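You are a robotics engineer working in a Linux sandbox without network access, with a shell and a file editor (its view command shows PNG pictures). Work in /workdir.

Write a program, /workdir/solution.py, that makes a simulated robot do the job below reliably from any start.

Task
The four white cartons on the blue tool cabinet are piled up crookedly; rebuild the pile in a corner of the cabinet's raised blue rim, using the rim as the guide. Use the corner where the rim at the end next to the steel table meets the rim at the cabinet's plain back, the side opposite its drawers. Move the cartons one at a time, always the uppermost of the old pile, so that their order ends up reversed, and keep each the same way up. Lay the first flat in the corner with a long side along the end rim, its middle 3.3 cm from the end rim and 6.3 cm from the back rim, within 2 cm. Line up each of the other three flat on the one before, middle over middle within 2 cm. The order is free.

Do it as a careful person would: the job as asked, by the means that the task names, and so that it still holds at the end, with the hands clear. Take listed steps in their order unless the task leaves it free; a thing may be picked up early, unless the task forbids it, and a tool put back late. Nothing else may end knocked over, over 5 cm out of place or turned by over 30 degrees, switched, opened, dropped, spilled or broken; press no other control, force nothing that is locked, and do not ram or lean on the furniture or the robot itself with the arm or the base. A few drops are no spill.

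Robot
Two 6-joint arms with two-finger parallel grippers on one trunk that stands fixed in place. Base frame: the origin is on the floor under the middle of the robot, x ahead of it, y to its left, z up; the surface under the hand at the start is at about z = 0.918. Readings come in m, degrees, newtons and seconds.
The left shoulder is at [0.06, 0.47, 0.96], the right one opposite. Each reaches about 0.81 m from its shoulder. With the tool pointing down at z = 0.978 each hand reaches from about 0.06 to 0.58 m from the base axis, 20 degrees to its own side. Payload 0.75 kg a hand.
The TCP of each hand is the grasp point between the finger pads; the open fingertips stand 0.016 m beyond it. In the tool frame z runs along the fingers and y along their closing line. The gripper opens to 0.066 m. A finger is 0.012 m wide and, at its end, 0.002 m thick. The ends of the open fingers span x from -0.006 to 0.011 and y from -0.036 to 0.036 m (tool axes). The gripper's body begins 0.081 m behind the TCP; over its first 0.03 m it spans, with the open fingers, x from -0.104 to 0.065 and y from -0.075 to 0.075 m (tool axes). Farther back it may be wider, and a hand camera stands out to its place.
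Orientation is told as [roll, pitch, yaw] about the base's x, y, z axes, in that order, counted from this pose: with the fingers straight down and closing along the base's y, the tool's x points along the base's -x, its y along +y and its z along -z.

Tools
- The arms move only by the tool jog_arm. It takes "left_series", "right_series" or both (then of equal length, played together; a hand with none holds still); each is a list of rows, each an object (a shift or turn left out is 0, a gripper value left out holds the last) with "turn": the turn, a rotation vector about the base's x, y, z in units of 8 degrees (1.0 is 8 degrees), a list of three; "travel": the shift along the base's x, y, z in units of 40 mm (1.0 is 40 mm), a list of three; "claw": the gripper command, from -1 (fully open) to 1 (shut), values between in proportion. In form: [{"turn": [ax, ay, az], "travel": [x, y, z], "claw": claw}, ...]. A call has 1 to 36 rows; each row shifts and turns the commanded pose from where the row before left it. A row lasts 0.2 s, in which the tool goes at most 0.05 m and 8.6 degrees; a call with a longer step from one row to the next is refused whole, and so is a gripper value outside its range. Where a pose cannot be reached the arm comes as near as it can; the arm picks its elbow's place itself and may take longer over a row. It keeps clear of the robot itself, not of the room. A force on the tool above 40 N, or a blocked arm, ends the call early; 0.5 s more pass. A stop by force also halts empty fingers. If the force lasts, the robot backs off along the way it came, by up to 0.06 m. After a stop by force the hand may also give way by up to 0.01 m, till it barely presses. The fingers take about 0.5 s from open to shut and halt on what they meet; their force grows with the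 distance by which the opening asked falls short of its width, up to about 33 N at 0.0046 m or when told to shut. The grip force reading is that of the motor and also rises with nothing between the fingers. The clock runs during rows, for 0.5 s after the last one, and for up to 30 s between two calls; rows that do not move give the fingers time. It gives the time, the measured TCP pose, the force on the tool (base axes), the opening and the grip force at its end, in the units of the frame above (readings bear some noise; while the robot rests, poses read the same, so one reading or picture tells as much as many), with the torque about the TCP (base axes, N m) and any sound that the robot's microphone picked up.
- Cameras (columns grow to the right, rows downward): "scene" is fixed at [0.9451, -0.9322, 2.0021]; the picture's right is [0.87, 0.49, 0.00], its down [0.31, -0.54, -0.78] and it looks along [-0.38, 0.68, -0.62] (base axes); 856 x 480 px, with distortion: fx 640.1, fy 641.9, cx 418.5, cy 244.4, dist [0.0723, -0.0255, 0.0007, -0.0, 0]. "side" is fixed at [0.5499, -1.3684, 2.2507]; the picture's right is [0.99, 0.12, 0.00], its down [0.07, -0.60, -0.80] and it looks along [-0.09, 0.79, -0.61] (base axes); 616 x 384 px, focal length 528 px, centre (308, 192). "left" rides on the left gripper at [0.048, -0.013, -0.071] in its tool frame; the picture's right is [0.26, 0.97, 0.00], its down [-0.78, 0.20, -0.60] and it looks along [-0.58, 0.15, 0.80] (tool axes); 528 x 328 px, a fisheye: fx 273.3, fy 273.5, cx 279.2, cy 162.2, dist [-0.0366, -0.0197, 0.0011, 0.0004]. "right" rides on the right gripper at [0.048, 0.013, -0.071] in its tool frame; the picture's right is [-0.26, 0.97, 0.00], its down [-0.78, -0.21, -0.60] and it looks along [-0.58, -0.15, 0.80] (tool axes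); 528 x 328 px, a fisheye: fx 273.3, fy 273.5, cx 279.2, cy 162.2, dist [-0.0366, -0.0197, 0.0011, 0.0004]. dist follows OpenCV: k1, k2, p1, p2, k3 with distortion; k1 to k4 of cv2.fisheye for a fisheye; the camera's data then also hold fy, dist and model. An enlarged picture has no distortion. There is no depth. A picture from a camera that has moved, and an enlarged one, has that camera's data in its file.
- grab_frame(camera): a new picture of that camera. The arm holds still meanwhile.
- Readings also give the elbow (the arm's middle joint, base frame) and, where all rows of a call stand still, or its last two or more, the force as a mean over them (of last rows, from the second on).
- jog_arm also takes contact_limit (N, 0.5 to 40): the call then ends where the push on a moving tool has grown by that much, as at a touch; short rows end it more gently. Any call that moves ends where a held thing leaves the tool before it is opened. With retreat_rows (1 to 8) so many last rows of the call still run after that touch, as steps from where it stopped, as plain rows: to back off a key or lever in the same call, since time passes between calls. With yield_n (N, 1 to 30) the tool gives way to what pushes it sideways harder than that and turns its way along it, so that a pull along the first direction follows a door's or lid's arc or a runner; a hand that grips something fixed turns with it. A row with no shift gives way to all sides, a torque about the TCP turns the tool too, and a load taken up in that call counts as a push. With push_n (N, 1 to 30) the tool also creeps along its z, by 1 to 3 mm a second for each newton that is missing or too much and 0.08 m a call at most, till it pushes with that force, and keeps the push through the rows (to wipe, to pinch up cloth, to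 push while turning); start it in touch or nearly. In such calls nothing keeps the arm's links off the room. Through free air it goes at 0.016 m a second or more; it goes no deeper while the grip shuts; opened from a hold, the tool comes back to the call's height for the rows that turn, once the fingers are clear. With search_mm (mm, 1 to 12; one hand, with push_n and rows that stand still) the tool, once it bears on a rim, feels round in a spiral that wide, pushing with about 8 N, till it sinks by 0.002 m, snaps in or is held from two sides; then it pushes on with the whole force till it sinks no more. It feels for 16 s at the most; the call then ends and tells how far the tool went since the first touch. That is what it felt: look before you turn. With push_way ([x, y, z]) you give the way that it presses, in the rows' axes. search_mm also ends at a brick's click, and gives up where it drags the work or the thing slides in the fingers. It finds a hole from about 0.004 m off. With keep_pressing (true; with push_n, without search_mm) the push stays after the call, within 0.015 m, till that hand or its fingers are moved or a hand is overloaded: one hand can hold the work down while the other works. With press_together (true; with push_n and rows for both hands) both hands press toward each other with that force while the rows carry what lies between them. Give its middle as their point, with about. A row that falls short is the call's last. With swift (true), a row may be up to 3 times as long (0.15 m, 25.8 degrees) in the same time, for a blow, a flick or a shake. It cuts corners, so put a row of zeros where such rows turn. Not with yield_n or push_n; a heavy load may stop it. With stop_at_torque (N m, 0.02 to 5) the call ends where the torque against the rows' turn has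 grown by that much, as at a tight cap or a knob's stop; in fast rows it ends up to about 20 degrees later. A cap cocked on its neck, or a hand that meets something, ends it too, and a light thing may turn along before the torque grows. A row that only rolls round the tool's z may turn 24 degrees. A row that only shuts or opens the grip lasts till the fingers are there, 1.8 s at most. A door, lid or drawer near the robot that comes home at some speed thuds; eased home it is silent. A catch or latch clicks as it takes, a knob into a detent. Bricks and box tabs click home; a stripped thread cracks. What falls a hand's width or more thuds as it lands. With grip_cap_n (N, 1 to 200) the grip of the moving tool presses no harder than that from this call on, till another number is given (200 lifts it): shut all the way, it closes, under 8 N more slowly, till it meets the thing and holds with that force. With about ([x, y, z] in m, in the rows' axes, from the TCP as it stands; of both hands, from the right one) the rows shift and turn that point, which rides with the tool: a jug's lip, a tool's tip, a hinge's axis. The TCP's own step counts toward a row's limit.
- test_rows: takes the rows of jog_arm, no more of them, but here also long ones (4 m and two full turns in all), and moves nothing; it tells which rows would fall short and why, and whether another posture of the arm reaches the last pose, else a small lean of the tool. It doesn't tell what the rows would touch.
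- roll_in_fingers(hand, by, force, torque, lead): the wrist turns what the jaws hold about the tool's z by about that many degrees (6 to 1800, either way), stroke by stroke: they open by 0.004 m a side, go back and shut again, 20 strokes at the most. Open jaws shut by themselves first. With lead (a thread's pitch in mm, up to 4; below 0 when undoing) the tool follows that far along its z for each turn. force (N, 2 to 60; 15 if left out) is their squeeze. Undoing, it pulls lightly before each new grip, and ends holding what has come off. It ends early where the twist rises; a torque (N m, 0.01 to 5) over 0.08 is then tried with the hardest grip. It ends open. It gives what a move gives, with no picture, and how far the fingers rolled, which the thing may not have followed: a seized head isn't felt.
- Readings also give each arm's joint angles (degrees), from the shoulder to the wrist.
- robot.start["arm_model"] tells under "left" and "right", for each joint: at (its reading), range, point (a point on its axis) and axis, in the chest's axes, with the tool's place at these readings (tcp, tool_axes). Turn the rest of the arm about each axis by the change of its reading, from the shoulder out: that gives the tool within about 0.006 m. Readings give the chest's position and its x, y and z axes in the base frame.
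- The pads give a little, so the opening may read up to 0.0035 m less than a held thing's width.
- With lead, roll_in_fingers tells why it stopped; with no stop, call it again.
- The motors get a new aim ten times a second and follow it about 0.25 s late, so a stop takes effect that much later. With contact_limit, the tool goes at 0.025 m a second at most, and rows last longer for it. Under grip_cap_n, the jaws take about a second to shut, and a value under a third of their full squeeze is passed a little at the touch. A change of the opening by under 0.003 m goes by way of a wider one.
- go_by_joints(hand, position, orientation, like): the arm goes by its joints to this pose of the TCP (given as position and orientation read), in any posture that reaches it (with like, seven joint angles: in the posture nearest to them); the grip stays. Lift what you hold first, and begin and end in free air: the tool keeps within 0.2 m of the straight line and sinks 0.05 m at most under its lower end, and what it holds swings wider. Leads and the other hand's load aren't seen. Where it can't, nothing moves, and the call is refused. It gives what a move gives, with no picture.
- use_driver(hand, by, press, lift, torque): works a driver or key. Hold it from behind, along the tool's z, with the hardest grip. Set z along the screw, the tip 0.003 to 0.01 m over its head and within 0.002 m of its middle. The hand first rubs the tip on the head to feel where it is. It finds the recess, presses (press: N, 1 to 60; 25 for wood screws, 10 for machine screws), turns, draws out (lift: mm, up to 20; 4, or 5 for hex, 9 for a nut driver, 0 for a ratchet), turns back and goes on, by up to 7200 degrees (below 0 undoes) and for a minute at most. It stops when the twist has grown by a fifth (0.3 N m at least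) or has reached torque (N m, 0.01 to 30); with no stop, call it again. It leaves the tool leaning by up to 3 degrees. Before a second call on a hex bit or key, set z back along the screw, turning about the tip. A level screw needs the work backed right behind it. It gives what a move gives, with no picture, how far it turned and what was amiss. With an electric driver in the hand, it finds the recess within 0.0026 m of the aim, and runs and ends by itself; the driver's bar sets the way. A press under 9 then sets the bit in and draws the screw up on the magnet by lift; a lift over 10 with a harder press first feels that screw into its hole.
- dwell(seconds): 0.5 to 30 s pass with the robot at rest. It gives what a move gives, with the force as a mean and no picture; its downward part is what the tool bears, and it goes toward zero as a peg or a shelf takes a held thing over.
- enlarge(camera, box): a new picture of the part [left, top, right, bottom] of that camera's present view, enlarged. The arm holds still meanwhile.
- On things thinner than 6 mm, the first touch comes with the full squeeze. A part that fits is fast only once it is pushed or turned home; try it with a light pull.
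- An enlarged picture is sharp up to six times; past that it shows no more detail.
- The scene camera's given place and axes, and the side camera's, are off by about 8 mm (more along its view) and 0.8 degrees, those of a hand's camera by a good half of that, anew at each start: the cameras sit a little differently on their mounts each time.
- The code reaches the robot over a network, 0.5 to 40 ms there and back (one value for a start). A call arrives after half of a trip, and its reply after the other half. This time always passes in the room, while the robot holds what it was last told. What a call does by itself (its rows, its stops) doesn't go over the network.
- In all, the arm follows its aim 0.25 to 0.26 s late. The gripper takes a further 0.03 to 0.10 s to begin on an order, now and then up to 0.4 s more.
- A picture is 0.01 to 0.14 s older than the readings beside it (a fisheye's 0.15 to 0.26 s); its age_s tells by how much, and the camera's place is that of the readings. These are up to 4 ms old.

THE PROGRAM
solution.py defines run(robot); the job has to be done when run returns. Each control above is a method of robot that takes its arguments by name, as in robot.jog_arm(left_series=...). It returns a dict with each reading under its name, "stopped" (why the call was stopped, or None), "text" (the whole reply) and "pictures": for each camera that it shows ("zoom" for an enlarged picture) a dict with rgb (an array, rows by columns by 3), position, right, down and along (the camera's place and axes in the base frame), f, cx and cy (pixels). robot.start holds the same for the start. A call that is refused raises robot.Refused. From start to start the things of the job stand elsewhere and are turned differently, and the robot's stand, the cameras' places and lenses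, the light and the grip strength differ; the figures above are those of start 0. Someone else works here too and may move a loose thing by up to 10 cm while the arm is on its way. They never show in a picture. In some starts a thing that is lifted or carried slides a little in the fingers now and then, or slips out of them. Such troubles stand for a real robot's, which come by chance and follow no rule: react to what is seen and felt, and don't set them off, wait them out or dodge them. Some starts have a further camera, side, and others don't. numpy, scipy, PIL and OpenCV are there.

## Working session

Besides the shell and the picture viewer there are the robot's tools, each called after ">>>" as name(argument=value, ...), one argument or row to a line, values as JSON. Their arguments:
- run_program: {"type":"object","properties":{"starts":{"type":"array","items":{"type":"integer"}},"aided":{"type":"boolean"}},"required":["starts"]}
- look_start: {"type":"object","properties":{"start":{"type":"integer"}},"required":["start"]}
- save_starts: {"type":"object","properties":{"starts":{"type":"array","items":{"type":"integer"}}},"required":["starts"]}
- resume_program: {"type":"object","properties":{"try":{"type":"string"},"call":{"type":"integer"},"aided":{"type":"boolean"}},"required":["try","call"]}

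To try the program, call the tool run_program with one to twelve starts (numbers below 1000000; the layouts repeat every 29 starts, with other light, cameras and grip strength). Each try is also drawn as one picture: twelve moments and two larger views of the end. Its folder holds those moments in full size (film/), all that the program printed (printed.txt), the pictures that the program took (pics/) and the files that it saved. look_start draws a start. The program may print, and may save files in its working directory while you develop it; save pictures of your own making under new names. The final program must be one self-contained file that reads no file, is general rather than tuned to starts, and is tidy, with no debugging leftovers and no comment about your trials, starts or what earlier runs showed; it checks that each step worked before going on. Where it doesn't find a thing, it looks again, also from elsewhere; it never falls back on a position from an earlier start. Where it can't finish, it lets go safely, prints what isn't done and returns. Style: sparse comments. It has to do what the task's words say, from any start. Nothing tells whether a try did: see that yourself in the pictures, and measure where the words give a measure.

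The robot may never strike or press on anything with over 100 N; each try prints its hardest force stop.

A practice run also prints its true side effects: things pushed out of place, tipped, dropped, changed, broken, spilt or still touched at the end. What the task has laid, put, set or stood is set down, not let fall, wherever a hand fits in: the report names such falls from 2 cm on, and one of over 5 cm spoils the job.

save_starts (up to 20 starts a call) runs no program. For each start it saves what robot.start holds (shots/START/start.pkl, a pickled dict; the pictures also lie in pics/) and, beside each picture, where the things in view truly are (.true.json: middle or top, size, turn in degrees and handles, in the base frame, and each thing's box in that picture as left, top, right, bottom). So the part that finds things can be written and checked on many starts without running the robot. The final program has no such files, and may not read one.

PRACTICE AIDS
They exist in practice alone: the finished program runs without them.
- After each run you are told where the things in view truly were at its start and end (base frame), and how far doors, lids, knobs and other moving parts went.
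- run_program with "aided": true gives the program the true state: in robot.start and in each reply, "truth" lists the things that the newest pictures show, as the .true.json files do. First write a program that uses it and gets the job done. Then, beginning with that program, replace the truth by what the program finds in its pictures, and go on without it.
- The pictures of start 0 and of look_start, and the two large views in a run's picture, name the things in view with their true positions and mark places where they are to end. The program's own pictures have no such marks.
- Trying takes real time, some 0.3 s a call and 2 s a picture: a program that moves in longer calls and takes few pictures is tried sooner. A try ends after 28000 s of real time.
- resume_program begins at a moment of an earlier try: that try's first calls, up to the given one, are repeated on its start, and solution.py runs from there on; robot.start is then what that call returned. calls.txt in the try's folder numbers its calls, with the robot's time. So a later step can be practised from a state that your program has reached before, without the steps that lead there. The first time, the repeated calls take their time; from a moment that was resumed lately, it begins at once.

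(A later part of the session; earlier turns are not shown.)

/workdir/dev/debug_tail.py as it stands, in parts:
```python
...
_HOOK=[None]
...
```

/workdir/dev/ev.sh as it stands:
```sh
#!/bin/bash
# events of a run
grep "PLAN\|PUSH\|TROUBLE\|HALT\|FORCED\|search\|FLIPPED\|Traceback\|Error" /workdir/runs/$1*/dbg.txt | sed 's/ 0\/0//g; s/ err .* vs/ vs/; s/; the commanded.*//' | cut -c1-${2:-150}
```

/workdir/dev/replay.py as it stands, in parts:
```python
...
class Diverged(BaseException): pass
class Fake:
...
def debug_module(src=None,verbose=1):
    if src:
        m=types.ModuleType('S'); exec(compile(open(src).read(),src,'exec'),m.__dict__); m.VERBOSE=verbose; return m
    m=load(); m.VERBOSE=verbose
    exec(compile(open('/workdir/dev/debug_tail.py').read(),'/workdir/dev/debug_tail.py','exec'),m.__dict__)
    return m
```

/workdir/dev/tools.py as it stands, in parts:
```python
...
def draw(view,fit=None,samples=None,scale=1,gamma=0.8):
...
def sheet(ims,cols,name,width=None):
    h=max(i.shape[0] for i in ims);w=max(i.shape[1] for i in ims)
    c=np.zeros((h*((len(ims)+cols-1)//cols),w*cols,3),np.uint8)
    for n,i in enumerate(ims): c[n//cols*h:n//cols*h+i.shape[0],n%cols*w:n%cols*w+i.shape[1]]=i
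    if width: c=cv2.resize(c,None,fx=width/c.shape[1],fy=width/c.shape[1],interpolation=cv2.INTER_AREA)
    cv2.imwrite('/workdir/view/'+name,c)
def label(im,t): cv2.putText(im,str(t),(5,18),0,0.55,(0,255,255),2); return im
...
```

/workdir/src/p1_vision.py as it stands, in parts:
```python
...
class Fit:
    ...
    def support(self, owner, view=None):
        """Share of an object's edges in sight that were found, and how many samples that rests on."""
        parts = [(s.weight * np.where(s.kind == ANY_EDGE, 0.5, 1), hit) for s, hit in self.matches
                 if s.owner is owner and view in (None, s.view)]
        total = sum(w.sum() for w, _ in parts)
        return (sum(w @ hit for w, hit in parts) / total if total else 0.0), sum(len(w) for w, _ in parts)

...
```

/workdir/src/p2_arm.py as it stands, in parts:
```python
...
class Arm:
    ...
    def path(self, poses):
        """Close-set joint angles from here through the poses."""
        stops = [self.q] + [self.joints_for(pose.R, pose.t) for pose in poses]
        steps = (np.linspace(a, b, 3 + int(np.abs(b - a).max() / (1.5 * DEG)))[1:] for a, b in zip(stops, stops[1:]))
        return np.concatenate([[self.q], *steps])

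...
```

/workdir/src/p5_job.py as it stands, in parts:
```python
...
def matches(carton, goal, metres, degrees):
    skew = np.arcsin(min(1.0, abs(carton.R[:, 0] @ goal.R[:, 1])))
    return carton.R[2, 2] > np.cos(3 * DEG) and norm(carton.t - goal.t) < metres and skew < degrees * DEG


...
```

```bash
cd /workdir; cat dev/tools.py; dev/ev.sh 023_start219 170 | head -40; grep -n "" runs/023_start219/dbg.txt | sed -n '/\[29[0-9]/,/\[33[0-9]/p' | cut -c1-200 | head -40
```

```text
import sys,pickle,json,glob,cv2,numpy as np,importlib.util,types
sys.path.insert(0,'/workdir')
def load(parts=None):
    m=types.ModuleType('S')
    for f in sorted(glob.glob('/workdir/src/p*.py'))[:parts]:
        exec(compile(open(f).read(),f,'exec'),m.__dict__)
    return m
def fmt(v,s='%6.1f'): return ' '.join(s%x for x in np.ravel(v))
def draw(view,fit=None,samples=None,scale=1,gamma=0.8):
    im=(255*(view.rgb[:,:,::-1]/255.)**gamma).astype(np.uint8)
    im=cv2.resize(im,None,fx=scale,fy=scale,interpolation=cv2.INTER_CUBIC)
    ms=fit.matches if fit else [(s,np.ones(len(s.uv))) for s in samples]
    for s,hit in ms:
        if s.view is view:
            for uv,h,k in zip(s.uv,hit,s.kind):
                c=(0,0,255) if h<0.2 else [(0,255,0),(0,200,255),(255,255,0)][k]
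                cv2.circle(im,tuple(np.rint(((uv+.5)*scale-.5)*4).astype(int)),4,c,-1,cv2.LINE_AA,2)
    return im
def sheet(ims,cols,name,width=None):
    h=max(i.shape[0] for i in ims);w=max(i.shape[1] for i in ims)
    c=np.zeros((h*((len(ims)+cols-1)//cols),w*cols,3),np.uint8)
    for n,i in enumerate(ims): c[n//cols*h:n//cols*h+i.shape[0],n%cols*w:n%cols*w+i.shape[1]]=i
    if width: c=cv2.resize(c,None,fx=width/c.shape[1],fy=width/c.shape[1],interpolation=cv2.INTER_AREA)
    cv2.imwrite('/workdir/view/'+name,c)
def label(im,t): cv2.putText(im,str(t),(5,18),0,0.55,(0,255,255),2); return im
def start(s): return pickle.load(open(f'/workdir/shots/{s}/start.pkl','rb'))
def things(s):
    t=[]
    for f in glob.glob(f'/workdir/shots/{s}/pics/*.true.json'): t+=json.load(open(f))['things']
    return t
def truth(S,t,cab=None):
    c={tuple(x['centre']):x for x in t if 'carton' in x['name']}
    top=([x['top'] for x in t if x['name']=='tool cabinet top'] or [cab])[0]
    return S.Cabinet(top[0],top[1],0),[S.Box(S.CARTON,S.turn(S.EZ*np.radians(x['yaw']+90)),x['centre']) for x in sorted(c.values(),key=lambda x:x['centre'][2])]
def camframe(S,p): return S.Frame(np.array([p['right'],p['down'],p['along']]).T,p['position'])

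def gripinfo(S,g,R):
    up=S.up_axis(R); return '%.0f/%.0f/%.0f/%.0f'%(np.degrees(np.arctan2(-g.R[0,:,0]@up,-g.R[0,:,2]@up)),1000*g.pad[0,0]*np.sign(g.R[0,0,0]),np.degrees(np.arcsin(g.R[0,:,2]@g.across[0])),1000*g.approach(R)[0][0])
def lie(S,R):
    u=S.up_axis(R); return 'E' if u[0] else 'S' if u[1] else 'U' if u[2]>0 else 'D'
class Rb: pass
def put(S,a,p):
    a.reading=p; a.q=S.joint_angles(a.hand,p.R,p.t); a.tool.R,a.tool.t=a.pose_at(a.q)
def dry(S,J,limit=12):
    """Plans the rest of the job offline."""
    sc=J.scene; out=[]
    for a in J.arms: put(S,a,S.parking(a))
    try:
      while J.finished()<4 and len(out)<limit:
        c,g=J.next_move()
        mv=S.plan_move(sc,c,g,4*3**J.moves[c]); J.moves[c]+=1
        if mv is None:
            pp=S.plan_push(sc,c)
            if pp is None: J.make_room(c); out.append('ROOM'); continue
            a,poses,way=pp; S.route(a,poses[0],sc.obstacles()); c.t=c.t+way
            out.append('PUSH%s(%.0f,%.0f)'%(a.hand[0].upper(),*way[:2]*1000)); continue
        a,gr,tg=mv
        for o in J.arms:
            if o is not a: put(S,o,S.parking(o))
        b1=a.joints_for(gr.on(c).R,gr.on(c).t)[2]*57.3; b2=a.joints_for(gr.on(tg).R,gr.on(tg).t)[2]*57.3
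        fin=g is not None and S.norm(tg.t-g.t)<1e-6
        out.append('%s%s(%d,%d)%s'%(a.hand[0].upper(),gripinfo(S,gr,c.R),b1,b2,';' if fin else '>'+lie(S,tg.R)))
        S.route(a,S.raised(a,gr.on(c,S.HOVER),0),sc.obstacles())
        put(S,a,gr.on(c)); c.attach(a.tool); a.load=c; put(S,a,S.raised(a,a.tool,S.LIFT))
        S.route(a,S.raised(a,J.holding(a,tg,0),S.LIFT),sc.obstacles(c))
        a.let_go(); c.R,c.t=tg.R,tg.t; put(S,a,S.raised(a,gr.on(tg,S.HOVER),0)); S.route(a,S.parking(a),sc.obstacles())
        J.laid.discard(c); J.to_clear=[o for o in J.to_clear if o is not c]
        if fin: J.laid.add(c)
    except (S.Trouble,S.Halt) as e: out.append(repr(e))
    return out
def offline(S,s):
    rb=Rb(); rb.start=start(s); J=S.Job(rb)
    J.scene.cabinet,old=truth(S,things(s),{23:[.55,.28],38:[.55,.23]}.get(s)); J.scene.order=old[::-1]
    return J
[  6   6.3] PLAN 0.9s #0 left grip 50/10/0/15 from 0.546 0.044 1.030 -5 U to 0.393 -0.070 0.910 0 U direct
[  9  15.6] PLAN 0.1s #0 left grip 50/10/0/15 from 0.546 0.044 1.030 -5 U to 0.393 -0.070 0.910 0 U direct
[ 53  62.9] PLAN 0.8s #1 left grip 50/0/-5/21 from 0.536 0.049 0.990 16 U to 0.393 -0.070 0.950 0 U direct
[ 93 105.2] PLAN 0.6s #2 left grip 50/0/-5/21 from 0.547 0.044 0.950 162 U to 0.393 -0.070 0.990 -180 U direct
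[133 147.6] PLAN 1.0s #3 left grip 40/0/0/21 from 0.541 0.044 0.910 0 U to 0.450 0.093 0.910 30 U RELAY
[138 153.9] TROUBLE a carton is not where it was
[144 161.9] search 13.5s 99/249 91/60 78/90 87/121 | 92/254 88/48 93/49 94/65 | 99/137 90/98 80/150 87/206 | 99/73 56/115 89/117 99/101  
[144 161.9] PLAN FAIL 2.3s None
[144 161.9] PLAN 0.2s #2 right grip 40/0/0/21 from 0.392 -0.070 0.990 180 U to 0.450 0.093 0.910 -135 U RELAY
[147 183.1] PLAN 0.2s #2 right grip 40/0/0/21 from 0.392 -0.070 0.990 180 U to 0.450 0.093 0.910 -135 U RELAY
[184 222.4] PLAN 0.1s #3 right grip 45/-40/0/15 from 0.545 -0.023 0.910 10 U to 0.590 -0.042 0.910 15 U RELAY
[221 260.8] PLAN 0.1s #2 right grip 40/0/0/21 from 0.453 0.092 0.910 -135 U to 0.393 -0.070 0.990 -180 U direct
[240 286.2] TROUBLE the right arm was stopped in row 9 (right hand): the held thing left the tool
[247 294.4] search 18.6s   
[247 294.4] PLAN 0.1s #2 right grip 35/-10/0/21 from 0.445 0.077 0.910 -136 U to 0.393 -0.070 0.990 -180 U direct
[288 355.4] PLAN 0.0s #3 right grip 40/-10/0/21 from 0.591 -0.043 0.910 16 U to 0.393 -0.070 1.030 0 U direct
[305 377.5] TROUBLE the carton is not seen between the fingers
[310 386.0] TROUBLE the carton is not seen between the fingers
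[315 389.6] TROUBLE the carton is not seen between the fingers
[320 392.4] TROUBLE the carton is not seen between the fingers
[331 403.7] TROUBLE the carton is not seen between the fingers
[336 407.0] TROUBLE the carton is not seen between the fingers
[341 409.7] TROUBLE the carton is not seen between the fingers
[346 412.5] TROUBLE the carton is not seen between the fingers
[351 415.2] TROUBLE the carton is not seen between the fingers
[356 417.9] TROUBLE the carton is not seen between the fingers
[361 420.7] TROUBLE the carton is not seen between the fingers
[366 423.4] TROUBLE the carton is not seen between the fingers
[366 423.4] HALT too much went wrong
[371 426.1] TROUBLE the carton is not seen between the fingers
267:[293 361.1]    label 0.80 0.81 U 
268:[293 361.1] watch 1.0s 100/61 0/0 0/0 0/0 100/73 | 100/175 92/77 93/112 89/139 76/202 | 98/125 98/81 95/75 95/62 98/155  err 1.6 -0.1 -0.6 r -1.6 0.0 -0.7  
269:[294 364.0]    follow right by 11 6 -20 miss 1.8 0.3 0.7 rot 0.1 -0.4 -0.2 bend 38 n 1
270:[296 365.0] watch 0.1s 100/62 0/0 0/0 0/0 100/91  err 1.1 0.2 -0.6 r -1.6 0.0 -0.8  
271:[296 365.0]    centred -0.4 mm in 0
272:[297 366.9]    follow right by 2 1 -6 miss -1.5 0.2 -1.2 rot -0.2 0.3 0.2 bend 38 n 1
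273:[297 366.9]    centred 0.2 mm in 0
274:[298 368.8]    follow right by 4 1 -11 miss -0.5 0.2 3.5 rot 0.3 -0.3 0.0 bend 38 n 1
275:[298 368.8]    centred 0.6 mm in 0
276:[299 371.1]    follow right by 6 2 -19 miss -0.3 -0.5 -4.2 rot -0.2 0.4 0.2 bend 38 n 1
277:[301 372.1] watch 0.2s 99/10 0/0 0/0 0/0 95/102  err 0.2 0.8 -1.4 r -1.7 -0.6 -0.4  
278:[301 372.1]    centred 0.5 mm in 0
279:[302 373.8] claw 1.0 gap 0.0585
280:[303 376.5]    follow right by 0 0 30 miss 1.1 0.2 -2.7 rot 0.0 0.0 -0.3 bend 33 n 1
281:[305 377.5] TROUBLE the carton is not seen between the fingers
282:[305 377.5] watch_load FAIL 0.4s 0/0 0/0 0/0 0/0 52/76  err 0.2 0.5 -1.4 r -1.7 -0.6 -0.6  
283:[306 385.0]    follow right by -176 136 3 miss -0.7 -0.7 1.8 rot -0.2 -0.2 0.2 bend 40 n 6
284:[310 386.0] TROUBLE the carton is not seen between the fingers
285:[310 386.0] watch_load FAIL 0.4s 0/0 0/0 0/0 0/0 30/74  err 1.0 -0.2 -0.8 r -1.4 -1.2 -0.6  
286:[311 388.6]    follow right by 0 1 -2 miss 1.4 1.7 -2.7 rot 0.1 0.4 -0.1 bend 46 n 1
287:[315 389.6] TROUBLE the carton is not seen between the fingers
288:[315 389.6] watch_load FAIL 0.4s 0/0 0/0 0/0 0/0 44/80  err -0.0 0.1 -2.8 r -1.7 -0.8 -0.2  
289:[316 391.4]    follow right by -1 -2 3 miss -0.3 -0.3 -2.2 rot -0.1 0.3 0.0 bend 47 n 1
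290:[320 392.4] TROUBLE the carton is not seen between the fingers
291:[320 392.4] watch_load FAIL 0.4s 0/0 0/0 0/0 0/0 41/84  err -0.0 0.1 -2.8 r -1.7 -0.8 -0.2  
292:[321 395.0]    follow right by 1 -0 2 miss 1.3 -1.8 2.1 rot -0.1 -0.6 -0.1 bend 41 n 1
293:[325 396.0]    label  E~41 
294:[325 396.0] watch_load 1.6s 100/16 0/0 0/0 0/0 60/57 | 99/23 99/110 97/165 93/243 48/67 | 99/97 80/82 94/72 93/32 70/139  err 15.4 10.6 -24.0 r -1.6 -4.4 -2.4  
295:[326 399.4]    follow right by -3 -1 7 miss 0.0 1.6 -2.0 rot -0.3 0.3 0.3 bend 48 n 1
296:[328 400.4] watch_load 0.4s 91/43 0/0 0/0 0/0 81/64  err 15.2 10.3 -23.1 r -1.5 -4.1 -3.4  
297:[329 402.7]    follow right by 1 0 8 miss 0.0 0.1 0.6 rot 0.1 -0.1 0.2 bend 51 n 1
298:[331 403.7] TROUBLE the carton is not seen between the fingers
```

```bash
cd /workdir; cat src/p4_plan.py
```

```text
ENTRY = 0.012
HOVER = 0.04
LIFT = 0.03
REACH = 0.59
PUSH_GAP = 0.014


def hand_points(gap):
    finger = np.array([a + s * (b - a) for a, b in itertools.combinations(FINGER_HULL, 2) for s in (0.0, 0.3, 0.6, 1.0)])
    finger = np.unique(finger + EY * gap / 2, axis=0)
    return np.concatenate([finger, finger * [1, -1, 1], *(surface(*part) for part in HAND_PARTS)])


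HAND_POINTS = hand_points(OPEN_GAP)
CARTON_POINTS = surface(CARTON)


def clearance(arm, R, t, obstacles, points=HAND_POINTS):
    """The least distance of hand and arm from the obstacles at each of a row of tool poses."""
    hand = points @ np.swapaxes(R, 1, 2) + t[:, None]
    limbs = np.stack([end - back * axes[..., 2] for axes, end in links(arm.hand, arm.joints_for(R, t))[:2]
                      for back in np.arange(0, 0.3, 0.04)], 1)
    return np.min([np.minimum(box.distance(hand).min(1), box.distance(limbs).min(1) - 0.045) for box in obstacles], 0)


def raised(arm, pose, height):
    """The pose lifted, and drawn toward the shoulder as far as the arm's reach asks."""
    t = pose.t + EZ * height
    wrist = t - arm.rest.t - WRIST * (arm.rest.R.T @ pose.R)[:, 2] - SHOULDERS[arm.hand]
    excess = norm(wrist[:2]) - np.sqrt(max(REACH ** 2 - wrist[2] ** 2, 0))
    return Frame(pose.R, t - max(excess, 0) * unit(wrist * [1, 1, 0]))


def ways(arm, start, goal):
    """Ways to the goal: straight, sloping, over the top, round a corner, and with a step aside at either end."""
    def over(a, b, level):
        return [raised(arm, pose, level - pose.t[2]) for pose in (a, b)] + [goal]

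    low, high = sorted((start, goal), key=lambda pose: pose.t[2])
    top = high.t[2]
    yield [goal]
    for share, rise in grid((0.25, 0.4, 0.55, 0.7), (0.0, 0.015)):
        R = turn(share * rotvec(low.R @ high.R.T)) @ high.R
        yield [raised(arm, Frame(R, high.t + share * (low.t - high.t) * [1, 1, 0]), rise), goal]
    for rise in np.arange(0, 0.25, 0.03):
        yield over(start, goal, top + rise)
    for (near, far), share in itertools.product(((start, goal), (goal, start)), (0.6, 1.0)):
        yield [Frame(near.R, near.t + EY * share * (far.t - near.t)), goal]
    for length, rise, angle in grid((0.05, 0.1), (0.01, 0.05, 0.12), np.arange(8) * np.pi / 4):
        aside = length * turn(EZ * angle)[:, 0]
        yield over(Frame(start.R, start.t + aside), goal, top + rise)
        yield over(start, Frame(goal.R, goal.t + aside), top + rise)


def route(arm, goal, obstacles, wanted=0.03):
    """The first way to the goal that keeps its distance, or else the best one, bent till it keeps the most."""
    points = HAND_POINTS
    if arm.load is not None:
        points = np.concatenate([points, arm.tool.to_local(arm.load.to_room(CARTON_POINTS))])

    def judged(way):
        q = arm.path(way)
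        room = joint_room(q)
        if room.min() < min(0, room[0], room[-1]) - 2 * DEG:
            return np.inf, np.inf, False, way
        R, t = arm.pose_at(q)
        clear = clearance(arm, R, t, obstacles, points)
        # Next to a tight end the way may be as tight, but it has to widen from there.
        allowed = np.min([clear[i] + 0.15 * norm(t - t[i]) for i in (0, -1)], 0)
        short = np.maximum(np.minimum(wanted, allowed) - clear, 0)
        short = short.max() + short.mean()
        free = clear.min() > min(0.01, clear[0] - 0.003, clear[-1] - 0.003)
        return short + 0.02 * norm(np.diff(t, axis=0)).sum(), short, free, way

    best = (np.inf, np.inf, False, [goal])
    for way in ways(arm, Frame(*arm.tool.pose()), goal):
        outcome = judged(way)
        if outcome[1] < 0.005:
            return way
        best = min(best, outcome, key=lambda outcome: outcome[0])
    q = arm.path(best[-1])
    q, chance = q[np.linspace(0, len(q) - 1, 7).astype(int)[1:-1]], np.random.default_rng(0)
    bent = judged([*map(Frame, *arm.pose_at(q)), goal])
    for _ in range(300):
        bump = np.exp(-((np.arange(5) - chance.uniform(-1, 5)) / 1.2) ** 2)
        trial = q + np.outer(bump, chance.normal(size=6) * [1, 1, 1.5, 2, 2, 2]) * chance.choice((1.5, 4)) * DEG
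        outcome = judged([*map(Frame, *arm.pose_at(trial)), goal])
        if outcome[0] < bent[0]:
            q, bent = trial, outcome
        if bent[1] < 0.005:
            break
    *_, free, way = min(best, bent, key=lambda outcome: (not outcome[2], outcome[0]))
    if not free:
        raise Trouble(f"the {arm.hand} arm has no free way")
    return way


class Grips:
    """Ways to hold a carton, in its own frame: the tool's axes, the place of the pads and the axis between them."""

    def __init__(self, R, pad, across, cost):
        self.R, self.pad, self.across, self.cost = R, pad, across, cost

    @classmethod
    def every(cls):
        """On each of the four long faces, either way round: tilted, off the middle, leaning, deep or shallow."""
        pitch, offset, lean, depth = grid(np.arange(-15, 76, 5) * DEG, np.arange(-0.04, 0.041, 0.01),
                                          np.array([0, -5, 5]) * DEG, (0.021, 0.015)).T
        cost = (offset / 0.018) ** 2 + (lean / (3.5 * DEG)) ** 2 + (depth < 0.02)
        parts = []
        for roll, yaw in grid(np.arange(4) * np.pi / 2, (0, np.pi)):
            face = np.rint(turn(EX * roll) @ turn(EZ * yaw))
            pad = np.outer(-offset, EX) + np.outer(half_height(face.T) - depth, EZ)
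            parts.append((face @ about(EY, -pitch) @ TOOL_DOWN @ about(EX, lean), pad @ face.T,
                          np.tile(face[:, 1], (len(pad), 1)), cost))
        R, pad, across, cost = (np.concatenate(column) for column in zip(*parts))
        from_lens = Box(CARTON).distance(pad + R @ (LENS - PAD))
        return cls(R, pad, across, cost + (np.maximum(0.028 - from_lens, 0) / 0.006) ** 2)[np.flatnonzero(from_lens > 0.012)]

    @classmethod
    def present(cls, arm):
        R = arm.load.R.T
        return cls(R[None], (R @ (PAD - arm.load.t))[None], np.rint(R[None, :, 1]), np.zeros(1))

    def __getitem__(self, which):
        return Grips(*(column[np.atleast_1d(which)] for column in (self.R, self.pad, self.across, self.cost)))

    def approach(self, R):
        """With the carton turned by R: how far the pads are under its upper face, and the way out per metre of rise."""
        up = up_axis(R.reshape(-1, 3, 3)[0])
        back = unit((self.R[..., 2] * self.across).sum(-1, keepdims=True) * self.across - self.R[..., 2])
        return np.abs(up) @ CARTON / 2 - self.pad @ up, (back + up) / np.maximum(1 + back @ up, 0.1)[:, None]

    def poses(self, R, t, above=None):
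        """Tool poses for carton poses by grips: holding, or with the pads so far above the carton."""
        depth, away = self.approach(R)
        pad = self.pad if above is None else self.pad + (depth + above)[:, None] * away
        return R[..., None, :, :] @ self.R, (pad - self.R @ PAD) @ np.swapaxes(R, -1, -2) + t[..., None, :]

    def on(self, carton, above=None):
        R, t = self.poses(carton.R, carton.t, above)
        return Frame(R[0], t[0])

    def awkwardness(self, R):
        """Grows with the tool's tilt on a carton turned by R; endless where the grip does not come from above."""
        up, depth = up_axis(R), self.approach(R)[0]
        pitch = np.arctan2(-self.R[..., 0] @ up, -self.R[..., 2] @ up) / DEG
        usable = (np.abs(self.across @ up) < 0.5) & (depth > 0.004) & (depth < 0.055) & (pitch > -62) & (pitch < 78)
        return np.where(usable, ((pitch - 15) / 42) ** 2 + (np.maximum(pitch - 45, 0) / 11) ** 2 + (depth / 0.04) ** 4, np.inf)

    def strain(self, arm, R, t):
        """Grows as the arm has to stretch; endless where it cannot reach."""
        q = np.stack([arm.joints_for(*self.poses(R, t, above)) for above in (None, ENTRY)])
        bend = q[..., 2].min(0) / DEG
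        cost = (np.maximum(48 - bend, 0) / 12) ** 2 + (np.maximum(36 - bend, 0) / 4) ** 2
        return np.where(joint_room(q).min(0) > 0, cost, np.inf)

    def fit(self, arm, carton, obstacles, margin=0.008):
        """Which of the grips get to the carton and away from it without touching anything."""
        free = np.arange(len(self.R))
        for above in (None, ENTRY, HOVER):
            if len(free):
                R, t = self[free].poses(carton.R, carton.t, above)
                free = free[(clearance(arm, R, t, obstacles) > margin) & (clearance(arm, R, t, [carton]) > -0.002)]
        return np.isin(np.arange(len(self.R)), free)


GRIPS = Grips.every()


def both_ways(carton):
    return [Box(CARTON, carton.R @ turn(EZ * angle), carton.t) for angle in (0, np.pi)]


def handy_grips(arm, poses, obstacles, most, lies=()):
    """The best grips that serve at all these poses of a carton, and also in these lies, with what each costs."""
    cost = GRIPS.cost + sum(GRIPS.awkwardness(R) for R in (*lies, *(pose.R for pose in poses)))
    usable = np.flatnonzero(np.isfinite(cost))
    for pose in poses:
        cost[usable] += GRIPS[usable].strain(arm, pose.R, pose.t)
    usable = np.argsort(cost)[:np.isfinite(cost).sum()]
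    chosen = np.zeros(0, int)
    for first in range(0, len(usable), 40):
        some = usable[first:first + 40]
        for pose in poses:
            some = some[GRIPS[some].fit(arm, pose, obstacles)]
        chosen = np.r_[chosen, some][:most]
        if len(chosen) == most:
            break
    return GRIPS[chosen], cost[chosen]


def direct_moves(scene, carton, goal):
    for arm, target in itertools.product(scene.arms, both_ways(goal)):
        grips, cost = handy_grips(arm, [carton, target], scene.obstacles(carton), 1)
        if len(cost):
            yield cost[0], arm, grips, target


def free_spots(scene, carton, lie):
    """Poses on the mat for a carton in this lie that keep off the rim, the corner and the other cartons."""
    table = grid(np.linspace(-0.17, 0.11, 9), np.linspace(-0.27, 0.27, 17), np.arange(0, 360, 15) * DEG)
    R = scene.cabinet.R @ about(EZ, table[:, 2]) @ lie
    t = scene.cabinet.to_room(np.c_[table[:, :2], np.full(len(table), half_height(lie))])
    outline = surface(CARTON, step=0.04) @ np.swapaxes(R, 1, 2) + t[:, None]
    free = scene.cabinet.over_mat(outline, -0.014).all(1)
    for other in (*scene.others(carton), scene.corner()):
        free &= other.distance(outline).min(1) > 0.05
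    cost = (norm(t - carton.pose()[1]) / 0.3) ** 2 + np.sin(table[:, 2]) ** 2 + ~scene.cabinet.over_mat(outline, -0.04).all(1)
    return R[free], t[free], cost[free]


def best_spot(spots, visits, obstacles):
    """The cheapest spot that each visit (arm, grips, their costs) can get at, with its cost and the first grip."""
    R, t, spot_cost = spots
    total = spot_cost + sum(cost.min(1) for _, _, cost in visits)
    for i in np.argsort(total)[:min(np.isfinite(total).sum(), 80)]:
        spot, chosen = Box(CARTON, R[i], t[i]), []
        for arm, grips, cost in visits:
            some = np.argsort(cost[i])[:min(np.isfinite(cost[i]).sum(), 6)]
            chosen += [(cost[i, j], arm, grips[j]) for j in some[grips[some].fit(arm, spot, obstacles)][:1]]
        if len(chosen) == len(visits):
            return spot_cost[i] + sum(choice[0] for choice in chosen), *chosen[0][1:], spot
    return None


def moves_aside(scene, carton, lie, onward):
    """Moves that set the carton on the mat in this lie, such that one more move gets it to one of onward (poses, lies)."""
    (R, t, spot_cost), obstacles = free_spots(scene, carton, lie), scene.obstacles(carton)
    if not onward:
        spot_cost = spot_cost + (norm(t - scene.corner().t) / 0.2) ** 2 + 9 * (norm(t - carton.t) < 0.06)

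    def visits(ends):
        for arm, (poses, lies) in itertools.product(scene.arms, ends):
            grips, cost = handy_grips(arm, poses, obstacles, 40, (lie, *lies))
            if len(cost):
                yield arm, grips, cost + grips.strain(arm, R, t)

    legs = [visits(ends) for ends in ([([carton], [])], onward) if ends]
    moves = (best_spot((R, t, spot_cost), pair, obstacles) for pair in itertools.product(*legs))
    return [move for move in moves if move is not None]


def plan_move(scene, carton, goal, detour):
    """The arm, the grip and the carton's next pose on its way to the goal, or just out of the way.

    A carton that has turned over is first stood on end, from where it can be laid the right way up.
    """
    moves, to_goal = [], []
    if goal is not None:
        moves, to_goal = list(direct_moves(scene, carton, goal)), [([pose], []) for pose in both_ways(goal)]
    if min((move[0] for move in moves), default=np.inf) > detour:
        moves += [(cost + detour, *rest) for cost, *rest in moves_aside(scene, carton, UPRIGHT, to_goal)]
    standing, as_it_is = [ON_END, ON_END.T], [levelled(carton.R)]
    for lies, onward in ((standing, to_goal), ([UPRIGHT], []), (standing, []),
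                         (as_it_is, [([], [lie]) for lie in standing]), (as_it_is, [])):
        moves = moves or [move for lie in lies for move in moves_aside(scene, carton, lie, onward)]
    return min(moves, key=lambda move: move[0])[1:] if moves else None


def strokes(scene, arm, carton, way):
    """Rows of tool poses that come down behind the carton and push it by way, each with its cost."""
    along = unit(way)
    reach = np.max((carton.t - carton.corners()) @ along)
    heading, pitch, lean, aside = grid(np.arange(-180, 180, 22.5) * DEG, np.arange(-30, 61, 15) * DEG,
                                       np.arange(-30, 31, 15) * DEG, (0, -0.008, 0.008)).T
    R = about(EZ, np.arctan2(along[1], along[0]) + heading) @ about(EX, lean) @ about(EY, -pitch) @ TOOL_DOWN
    touch = np.r_[carton.t[:2], MAT_Z + 0.023] - reach * along + np.outer(aside, np.cross(EZ, along)) - R @ PAD
    steps = [-0.02 * along + 0.07 * EZ, -0.02 * along, way / 2, way, way - 0.015 * along, way - 0.02 * along + 0.07 * EZ]
    cost = ((pitch / DEG - 15) / 40) ** 2 + (lean / (20 * DEG)) ** 2 + (aside / 0.005) ** 2 + 4 * np.sin(heading) ** 2
    free = np.flatnonzero(np.min([joint_room(arm.joints_for(R, touch + step)) for step in steps], 0) > 0)
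    for i, step in enumerate(steps):
        obstacles = scene.obstacles(None if i < 2 else carton)
        clear = clearance(arm, R[free], touch[free] + step, obstacles, hand_points(PUSH_GAP))
        cost[free] += (0.015 / np.maximum(clear, 0.001)) ** 2
        free = free[clear > 0.007]
    return [(cost[j], [Frame(R[j], touch[j] + step) for step in steps]) for j in free]


def plan_push(scene, carton):
    """The arm, the stroke and the shift that push a carton out of a spot too tight for a grip."""
    obstacles, pushes = scene.obstacles(carton), []
    outline = carton.to_room(CARTON_POINTS)
    along = unit(carton.R[:, 0] * [1, 1, 0])
    for sign in (-1, 1):
        for length in np.arange(0.01, 0.2, 0.01):
            way = sign * length * along
            if not scene.cabinet.over_mat(outline + way, 0.004).all() or any(
                    other.distance(outline + way).min() < min(other.distance(outline).min(), 0.002) - 0.004
                    for other in scene.others(carton)):
                break
            short = Box(CARTON, carton.R, carton.t + 0.8 * way)
            if length > 0.035 and any((handy_grips(arm, [short], obstacles, 1)[1] < 6).any() for arm in scene.arms):
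                pushes += [(cost + length / 0.05, arm, poses, way) for arm in scene.arms
                           for cost, poses in strokes(scene, arm, carton, way)]
                break
    return min(pushes, key=lambda push: push[0])[1:] if pushes else None


def parking(arm):
    shoulder = SHOULDERS[arm.hand]
    return Frame(TOOL_DOWN, shoulder + [0.07, -0.1 * np.sign(shoulder[1]), 0.2])


def lookouts(arm, target, obstacles, pitch=None):
    """Free tool poses from which the hand camera looks toward the target, the handiest first."""
    found = []
    for bearing, radius in grid(np.arange(-80, 81, 20) * DEG, (0.2, 0.3, 0.4)):
        wrist = SHOULDERS[arm.hand] + [radius * np.cos(bearing), radius * np.sin(bearing), 0.36]
        way = target - wrist
        tilt = np.clip(np.arctan2(norm(way[:2]), -way[2] - 0.13) - 37 * DEG, 0, None) if pitch is None else pitch
        R = turn(EZ * np.arctan2(way[1], way[0])) @ turn(-EY * tilt) @ TOOL_DOWN
        pose = Frame(R, wrist + WRIST * R[:, 2])
        if joint_room(arm.joints_for(R, pose.t)) > 0 and clearance(arm, R[None], pose.t[None], obstacles)[0] > 0.05:
            found.append((abs(norm(way[:2]) - 0.4) + radius / 2, pose))
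    return [pose for _, pose in sorted(found, key=lambda f: f[0])]
```

```bash
cd /workdir; cat > dev/t_fail.py <<'EOF'
import sys; sys.path.insert(0,'/workdir')
from dev.replay import *
run=sys.argv[1]; calls=[int(x) for x in sys.argv[2:]]
S=debug_module(verbose=0)
S._p=lambda *a:None
F=Fake(run); ims=[]
def hook(name,sc,fits):
    if F.i in calls:
        print(F.i,name,F.paths.get((F.i,'right')) or F.paths.get((F.i,'left')))
        for f in fits:
            if not f.matches: continue
            s=f.matches[0][0]
            print('  x',fmt(f.x*f.sigma*np.tile([1000]*3+[57.3]*3,len(f.frames))), f.support(s.owner))
            for l in np.unique(s.line):
                m=s.line==l; print('     line',l,'n',m.sum(),'kind',s.kind[m].mean().round(1),'hit %.2f'%f.matches[0][1][m].mean())
            ims.append(label(draw(s.view,f,scale=1.5),'%d %s'%(F.i,name)))
    if F.i>=max(calls): raise Diverged('done')
S._HOOK[0]=hook
try: S.run(F)
except Diverged as e: print(e)
pickle.dump(None,open('/tmp/x','wb'))
sheet(ims,2,'s.png',1584)
EOF
time ./py dev/t_fail.py 023_start219 301 305 310 2>&1 | tail -70
```

```text
Looking again, since a carton is not where it was.
Looking again, since the right arm was stopped in row 9 (right hand): the held thing left the tool; the commanded pose is now the measured one.
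301 watch /workdir/runs/023_start219/pics/339_right.png
  x   -0.8    0.3   -0.7   -0.2   -0.6    0.2   -0.1    0.2   -0.0   -0.0    0.0   -0.1 (np.float64(0.9999999999999999), 10)
     line 1 n 2 kind 2.0 hit 1.00
     line 2 n 8 kind 2.0 hit 1.00
305 watch_load /workdir/runs/023_start219/pics/343_right.png
  x    0.0   -0.0   -0.0    0.0    0.0   -0.0 (np.float64(0.26944732915920155), 98)
     line 1 n 13 kind 1.0 hit 0.46
     line 3 n 9 kind 0.6 hit 0.00
     line 6 n 30 kind 1.0 hit 0.59
     line 7 n 21 kind 1.0 hit 0.03
     line 8 n 20 kind 1.0 hit 0.41
     line 9 n 5 kind 0.0 hit 0.00
  x    0.0    0.0    0.0    0.0    0.0    0.0 (np.float64(0.5207690783540789), 76)
     line 1 n 6 kind 1.0 hit 0.83
     line 3 n 3 kind 1.0 hit 1.00
     line 4 n 5 kind 0.0 hit 0.82
     line 6 n 13 kind 1.0 hit 0.15
     line 7 n 19 kind 1.0 hit 1.00
     line 8 n 19 kind 1.0 hit 0.55
     line 9 n 11 kind 0.0 hit 0.00
Looking again, since the carton is not seen between the fingers.
310 watch_load None
  x    0.0    0.0    0.0   -0.0    0.0    0.0 (np.float64(0.4981140505858775), 78)
     line 1 n 10 kind 0.7 hit 0.70
     line 3 n 5 kind 0.8 hit 0.80
     line 6 n 14 kind 1.0 hit 0.79
     line 7 n 21 kind 1.0 hit 1.00
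     line 8 n 20 kind 0.0 hit 0.30
     line 9 n 8 kind 0.0 hit 0.00
  x    0.0   -0.0   -0.0   -0.0    0.0    0.0 (np.float64(0.30880593412207546), 74)
     line 1 n 11 kind 1.0 hit 0.37
     line 3 n 5 kind 1.0 hit 0.00
     line 6 n 12 kind 1.0 hit 0.92
     line 7 n 23 kind 1.0 hit 0.00
     line 8 n 20 kind 0.6 hit 0.56
     line 9 n 3 kind 0.0 hit 0.00
done
real	1m19.558s
user	1m18.007s
sys	0m0.599s
```

View /workdir/view/s.png

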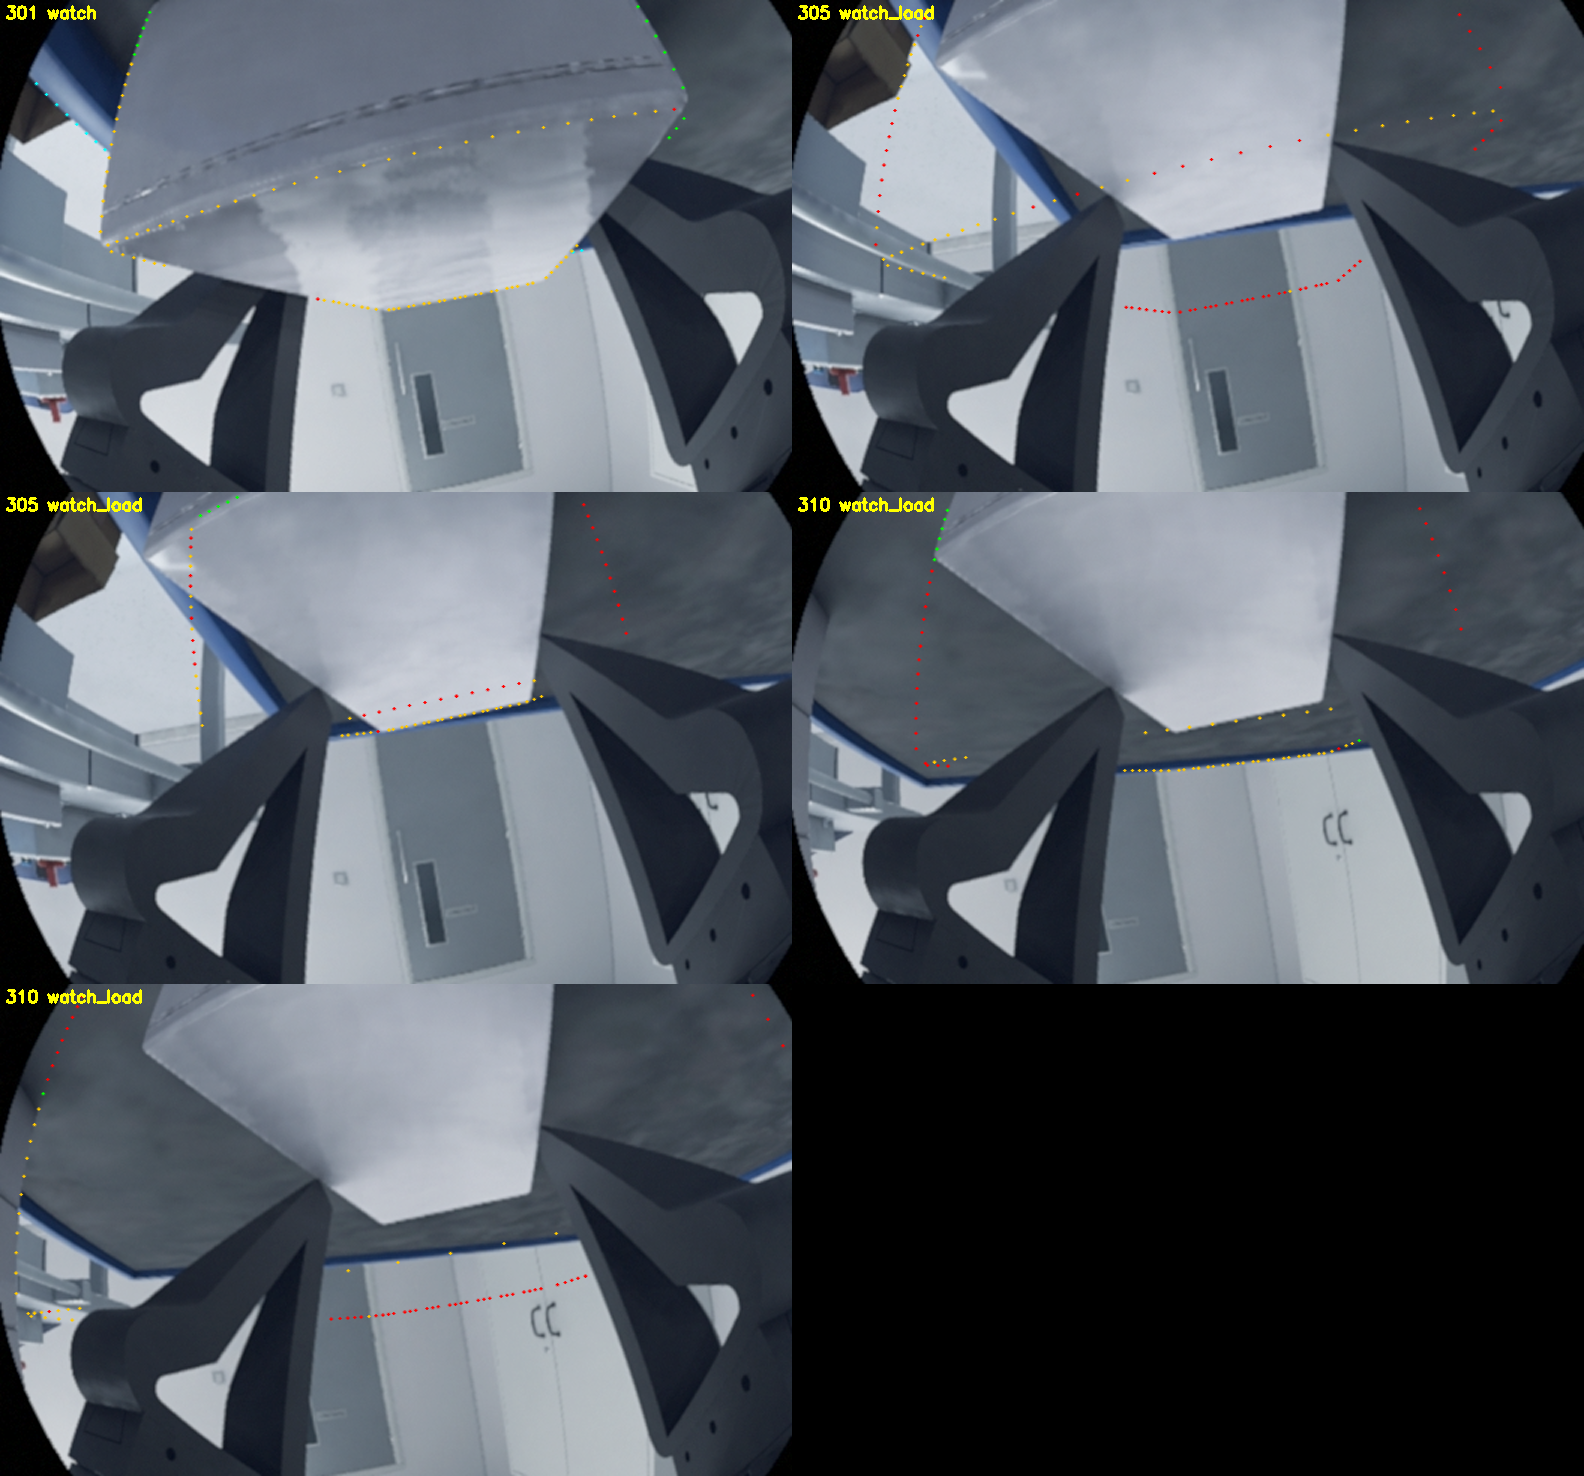

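```bash
cd /workdir; dev/ev.sh 023_start230 170 | head -40; grep -n "" runs/023_start230/dbg.txt | sed -n '/\[18[0-9]/,/\[24[0-9]/p' | cut -c1-180 | grep -v "follow\|centred" | head -40; ls runs/023_start230/pics | grep -c png
```

```text
[  6   6.0] PLAN 0.8s #0 right grip 60/20/5/15 from 0.555 -0.003 1.030 176 U to 0.403 -0.124 0.910 -180 U direct
[  9  15.0] PLAN 1.0s #0 right grip 60/20/5/15 from 0.555 -0.003 1.030 176 U to 0.403 -0.124 0.910 -180 U direct
[ 52  63.8] PLAN 0.1s #1 right grip 45/10/0/21 from 0.546 0.001 0.990 16 U to 0.403 -0.124 0.950 0 U direct
[ 92 106.7] PLAN 1.4s #2 left grip 45/10/0/21 from 0.557 -0.004 0.950 162 U to 0.425 0.107 0.910 75 U RELAY
[ 96 117.6] PLAN 1.6s #2 left grip 45/0/0/21 from 0.557 -0.004 0.950 162 U to 0.425 0.107 0.910 75 U RELAY
[133 163.6] PLAN 0.1s #2 right grip 45/0/0/21 from 0.425 0.110 0.910 75 U to 0.403 -0.124 0.990 0 U direct
[174 212.6] PLAN 0.0s #3 right grip 50/10/0/21 from 0.551 -0.004 0.910 1 U to 0.403 -0.124 1.030 0 U direct
[191 234.5] TROUBLE the carton is not seen between the fingers
[211 258.2] search 1.8s   
[211 258.2] PLAN 0.1s #3 right grip 45/0/0/21 from 0.495 0.006 0.910 1 U to 0.403 -0.124 1.030 0 U direct
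[229 283.6] TROUBLE the carton is not seen between the fingers
[250 309.2] search 1.7s   
[250 309.2] PLAN 0.1s #3 right grip 40/0/0/21 from 0.461 0.006 0.910 2 U to 0.403 -0.124 1.030 0 U direct
[290 357.2] search 1.4s   
154:[182 222.3] watch 0.3s 76/71 0/0 73/19 0/0 79/112  err 9.1 -7.7 -1.5 r -0.2 1.2 0.5  
161:[187 229.3] watch 0.3s 100/21 0/0 0/0 0/0 73/79  err 8.2 -8.5 -1.5 r 0.1 0.6 0.6  
163:[188 231.4] claw 1.0 gap 0.0581
165:[191 234.5] TROUBLE the carton is not seen between the fingers
166:[191 234.5] watch_load FAIL 0.2s 0/0 0/0 0/0 0/0 55/58  err 8.3 -8.3 -1.5 r 0.1 0.6 0.7  
168:[196 237.8]    label  E~39 
169:[196 237.8] watch_load 0.7s 100/24 36/32 100/18 100/1 65/77 | 96/131 97/84 99/142 93/191 59/158 | 99/72 44/18 91/27 90/44 92/135  err 8.6 -6.5 -2.0 r -0.4 0.5 1.4  
171:[199 241.3] watch_load 0.3s 100/19 71/36 100/16 0/0 61/58  err 7.2 -2.1 -3.2 r -0.8 0.1 0.4  
174:[202 246.7] claw -1.0 gap 0.0657
176:[207 250.4]    label 0.82 0.79 U 
177:[207 250.4] watch 1.2s 96/66 49/40 92/44 99/15 86/85 | 100/128 93/88 97/142 97/191 86/211 | 99/94 77/62 88/57 95/46 86/162  err 10.4 -5.2 -2.6 r -0.2 1.1 0.2  
180:[211 258.2] confirm 1.0s 99/161 96/54 88/87 89/117 98/108 | 97/250 78/33 85/47 92/60 76/66  
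181:[211 258.2] confirm 0.2s 99/160 96/57 93/86 89/117 98/108 | 97/250 78/33 85/46 92/60 76/66  
182:[211 258.2] confirm 0.2s 99/160 98/61 93/86 89/117 98/108 | 97/250 79/34 85/46 92/60 76/66  
183:[211 258.2] confirm 0.5s 99/160 98/62 93/86 89/117 99/109 | 97/250 82/34 83/46 92/60 75/66  
184:[211 258.2] search 1.8s   
185:[211 258.2]   cab 0.559 0.175 0.890 0.3
186:[211 258.2]    0.401 -0.124 0.910 -178.7 U  
187:[211 258.2]    0.403 -0.124 0.950 0.7 U  
188:[211 258.2]    0.403 -0.126 0.990 0.8 U  
189:[211 258.2]    0.495 0.006 0.910 0.8 U  
190:[211 258.2] PLAN 0.1s #3 right grip 45/0/0/21 from 0.495 0.006 0.910 1 U to 0.403 -0.124 1.030 0 U direct
192:[216 265.7]    label 0.83 0.80 U 
193:[216 265.7] watch 1.2s 89/46 56/40 93/38 100/9 89/103 | 99/135 95/90 97/145 98/193 73/195 | 99/94 71/58 80/48 91/43 87/154  err 9.4 -5.6 -1.8 r 0.4 1.1 0.7  
195:[219 269.8] watch 0.4s 83/50 66/34 98/25 100/3 83/110  err 9.2 -3.3 -1.6 r 0.2 1.3 0.2  
203:[225 278.5] watch 0.5s 82/7 75/31 85/7 0/0 65/83  err 9.0 -3.2 -1.8 r 0.4 1.2 0.4  
205:[226 280.5] claw 1.0 gap 0.0582
207:[229 283.6] TROUBLE the carton is not seen between the fingers
208:[229 283.6] watch_load FAIL 0.4s 0/0 0/0 0/0 0/0 58/82  err 9.0 -3.0 -1.8 r 0.4 1.2 0.4  
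210:[234 286.7]    label  E~45 
211:[234 286.7] watch_load 0.6s 0/2 46/25 100/14 100/1 88/83 | 99/111 94/107 99/169 98/231 82/157 | 99/88 63/24 81/45 94/52 97/122  err 8.2 -5.5 -1.4 r 0.8 1.6 0.9  
214:[238 291.6] watch_load 0.2s 0/0 96/27 100/13 0/0 85/81  err 8.2 -3.4 -0.6 r 0.9 1.0 0.7  
126
```

```bash
cd /workdir; time ./py dev/t_fail.py 023_start230 187 191 229 2>&1 | grep -v "     line" | tail -30
```

```text
187 watch /workdir/runs/023_start230/pics/216_right.png
  x   -0.9   -0.6   -0.0    0.3   -0.5    0.1    0.2    0.0    0.0   -0.0    0.0    0.1 (np.float64(0.9095338231210488), 20)
  x   -0.0   -0.0   -0.0    0.0   -0.0    0.0    0.0   -0.0    0.0   -0.0    0.0    0.0 (np.float64(0.9095338231210488), 20)
  x   -0.0   -0.0   -0.0    0.0   -0.0    0.0   -0.0    0.0   -0.0   -0.0    0.0    0.0 (np.float64(1.0), 21)
191 watch_load /workdir/runs/023_start230/pics/220_right.png
  x   -0.0   -0.0   -0.0   -0.0   -0.0   -0.0 (np.float64(0.5645323825397951), 58)
  x   -0.0   -0.0   -0.0   -0.0   -0.0   -0.0 (np.float64(0.5535566462388758), 58)
Looking again, since the carton is not seen between the fingers.
229 watch_load /workdir/runs/023_start230/pics/262_right.png
  x   -0.0   -0.0    0.0   -0.0   -0.0    0.0 (np.float64(0.5846345867500252), 82)
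  x   -0.0   -0.0    0.0   -0.0   -0.0    0.0 (np.float64(0.5846354710202895), 82)
done
real	0m40.374s
user	0m39.770s
sys	0m0.446s
```

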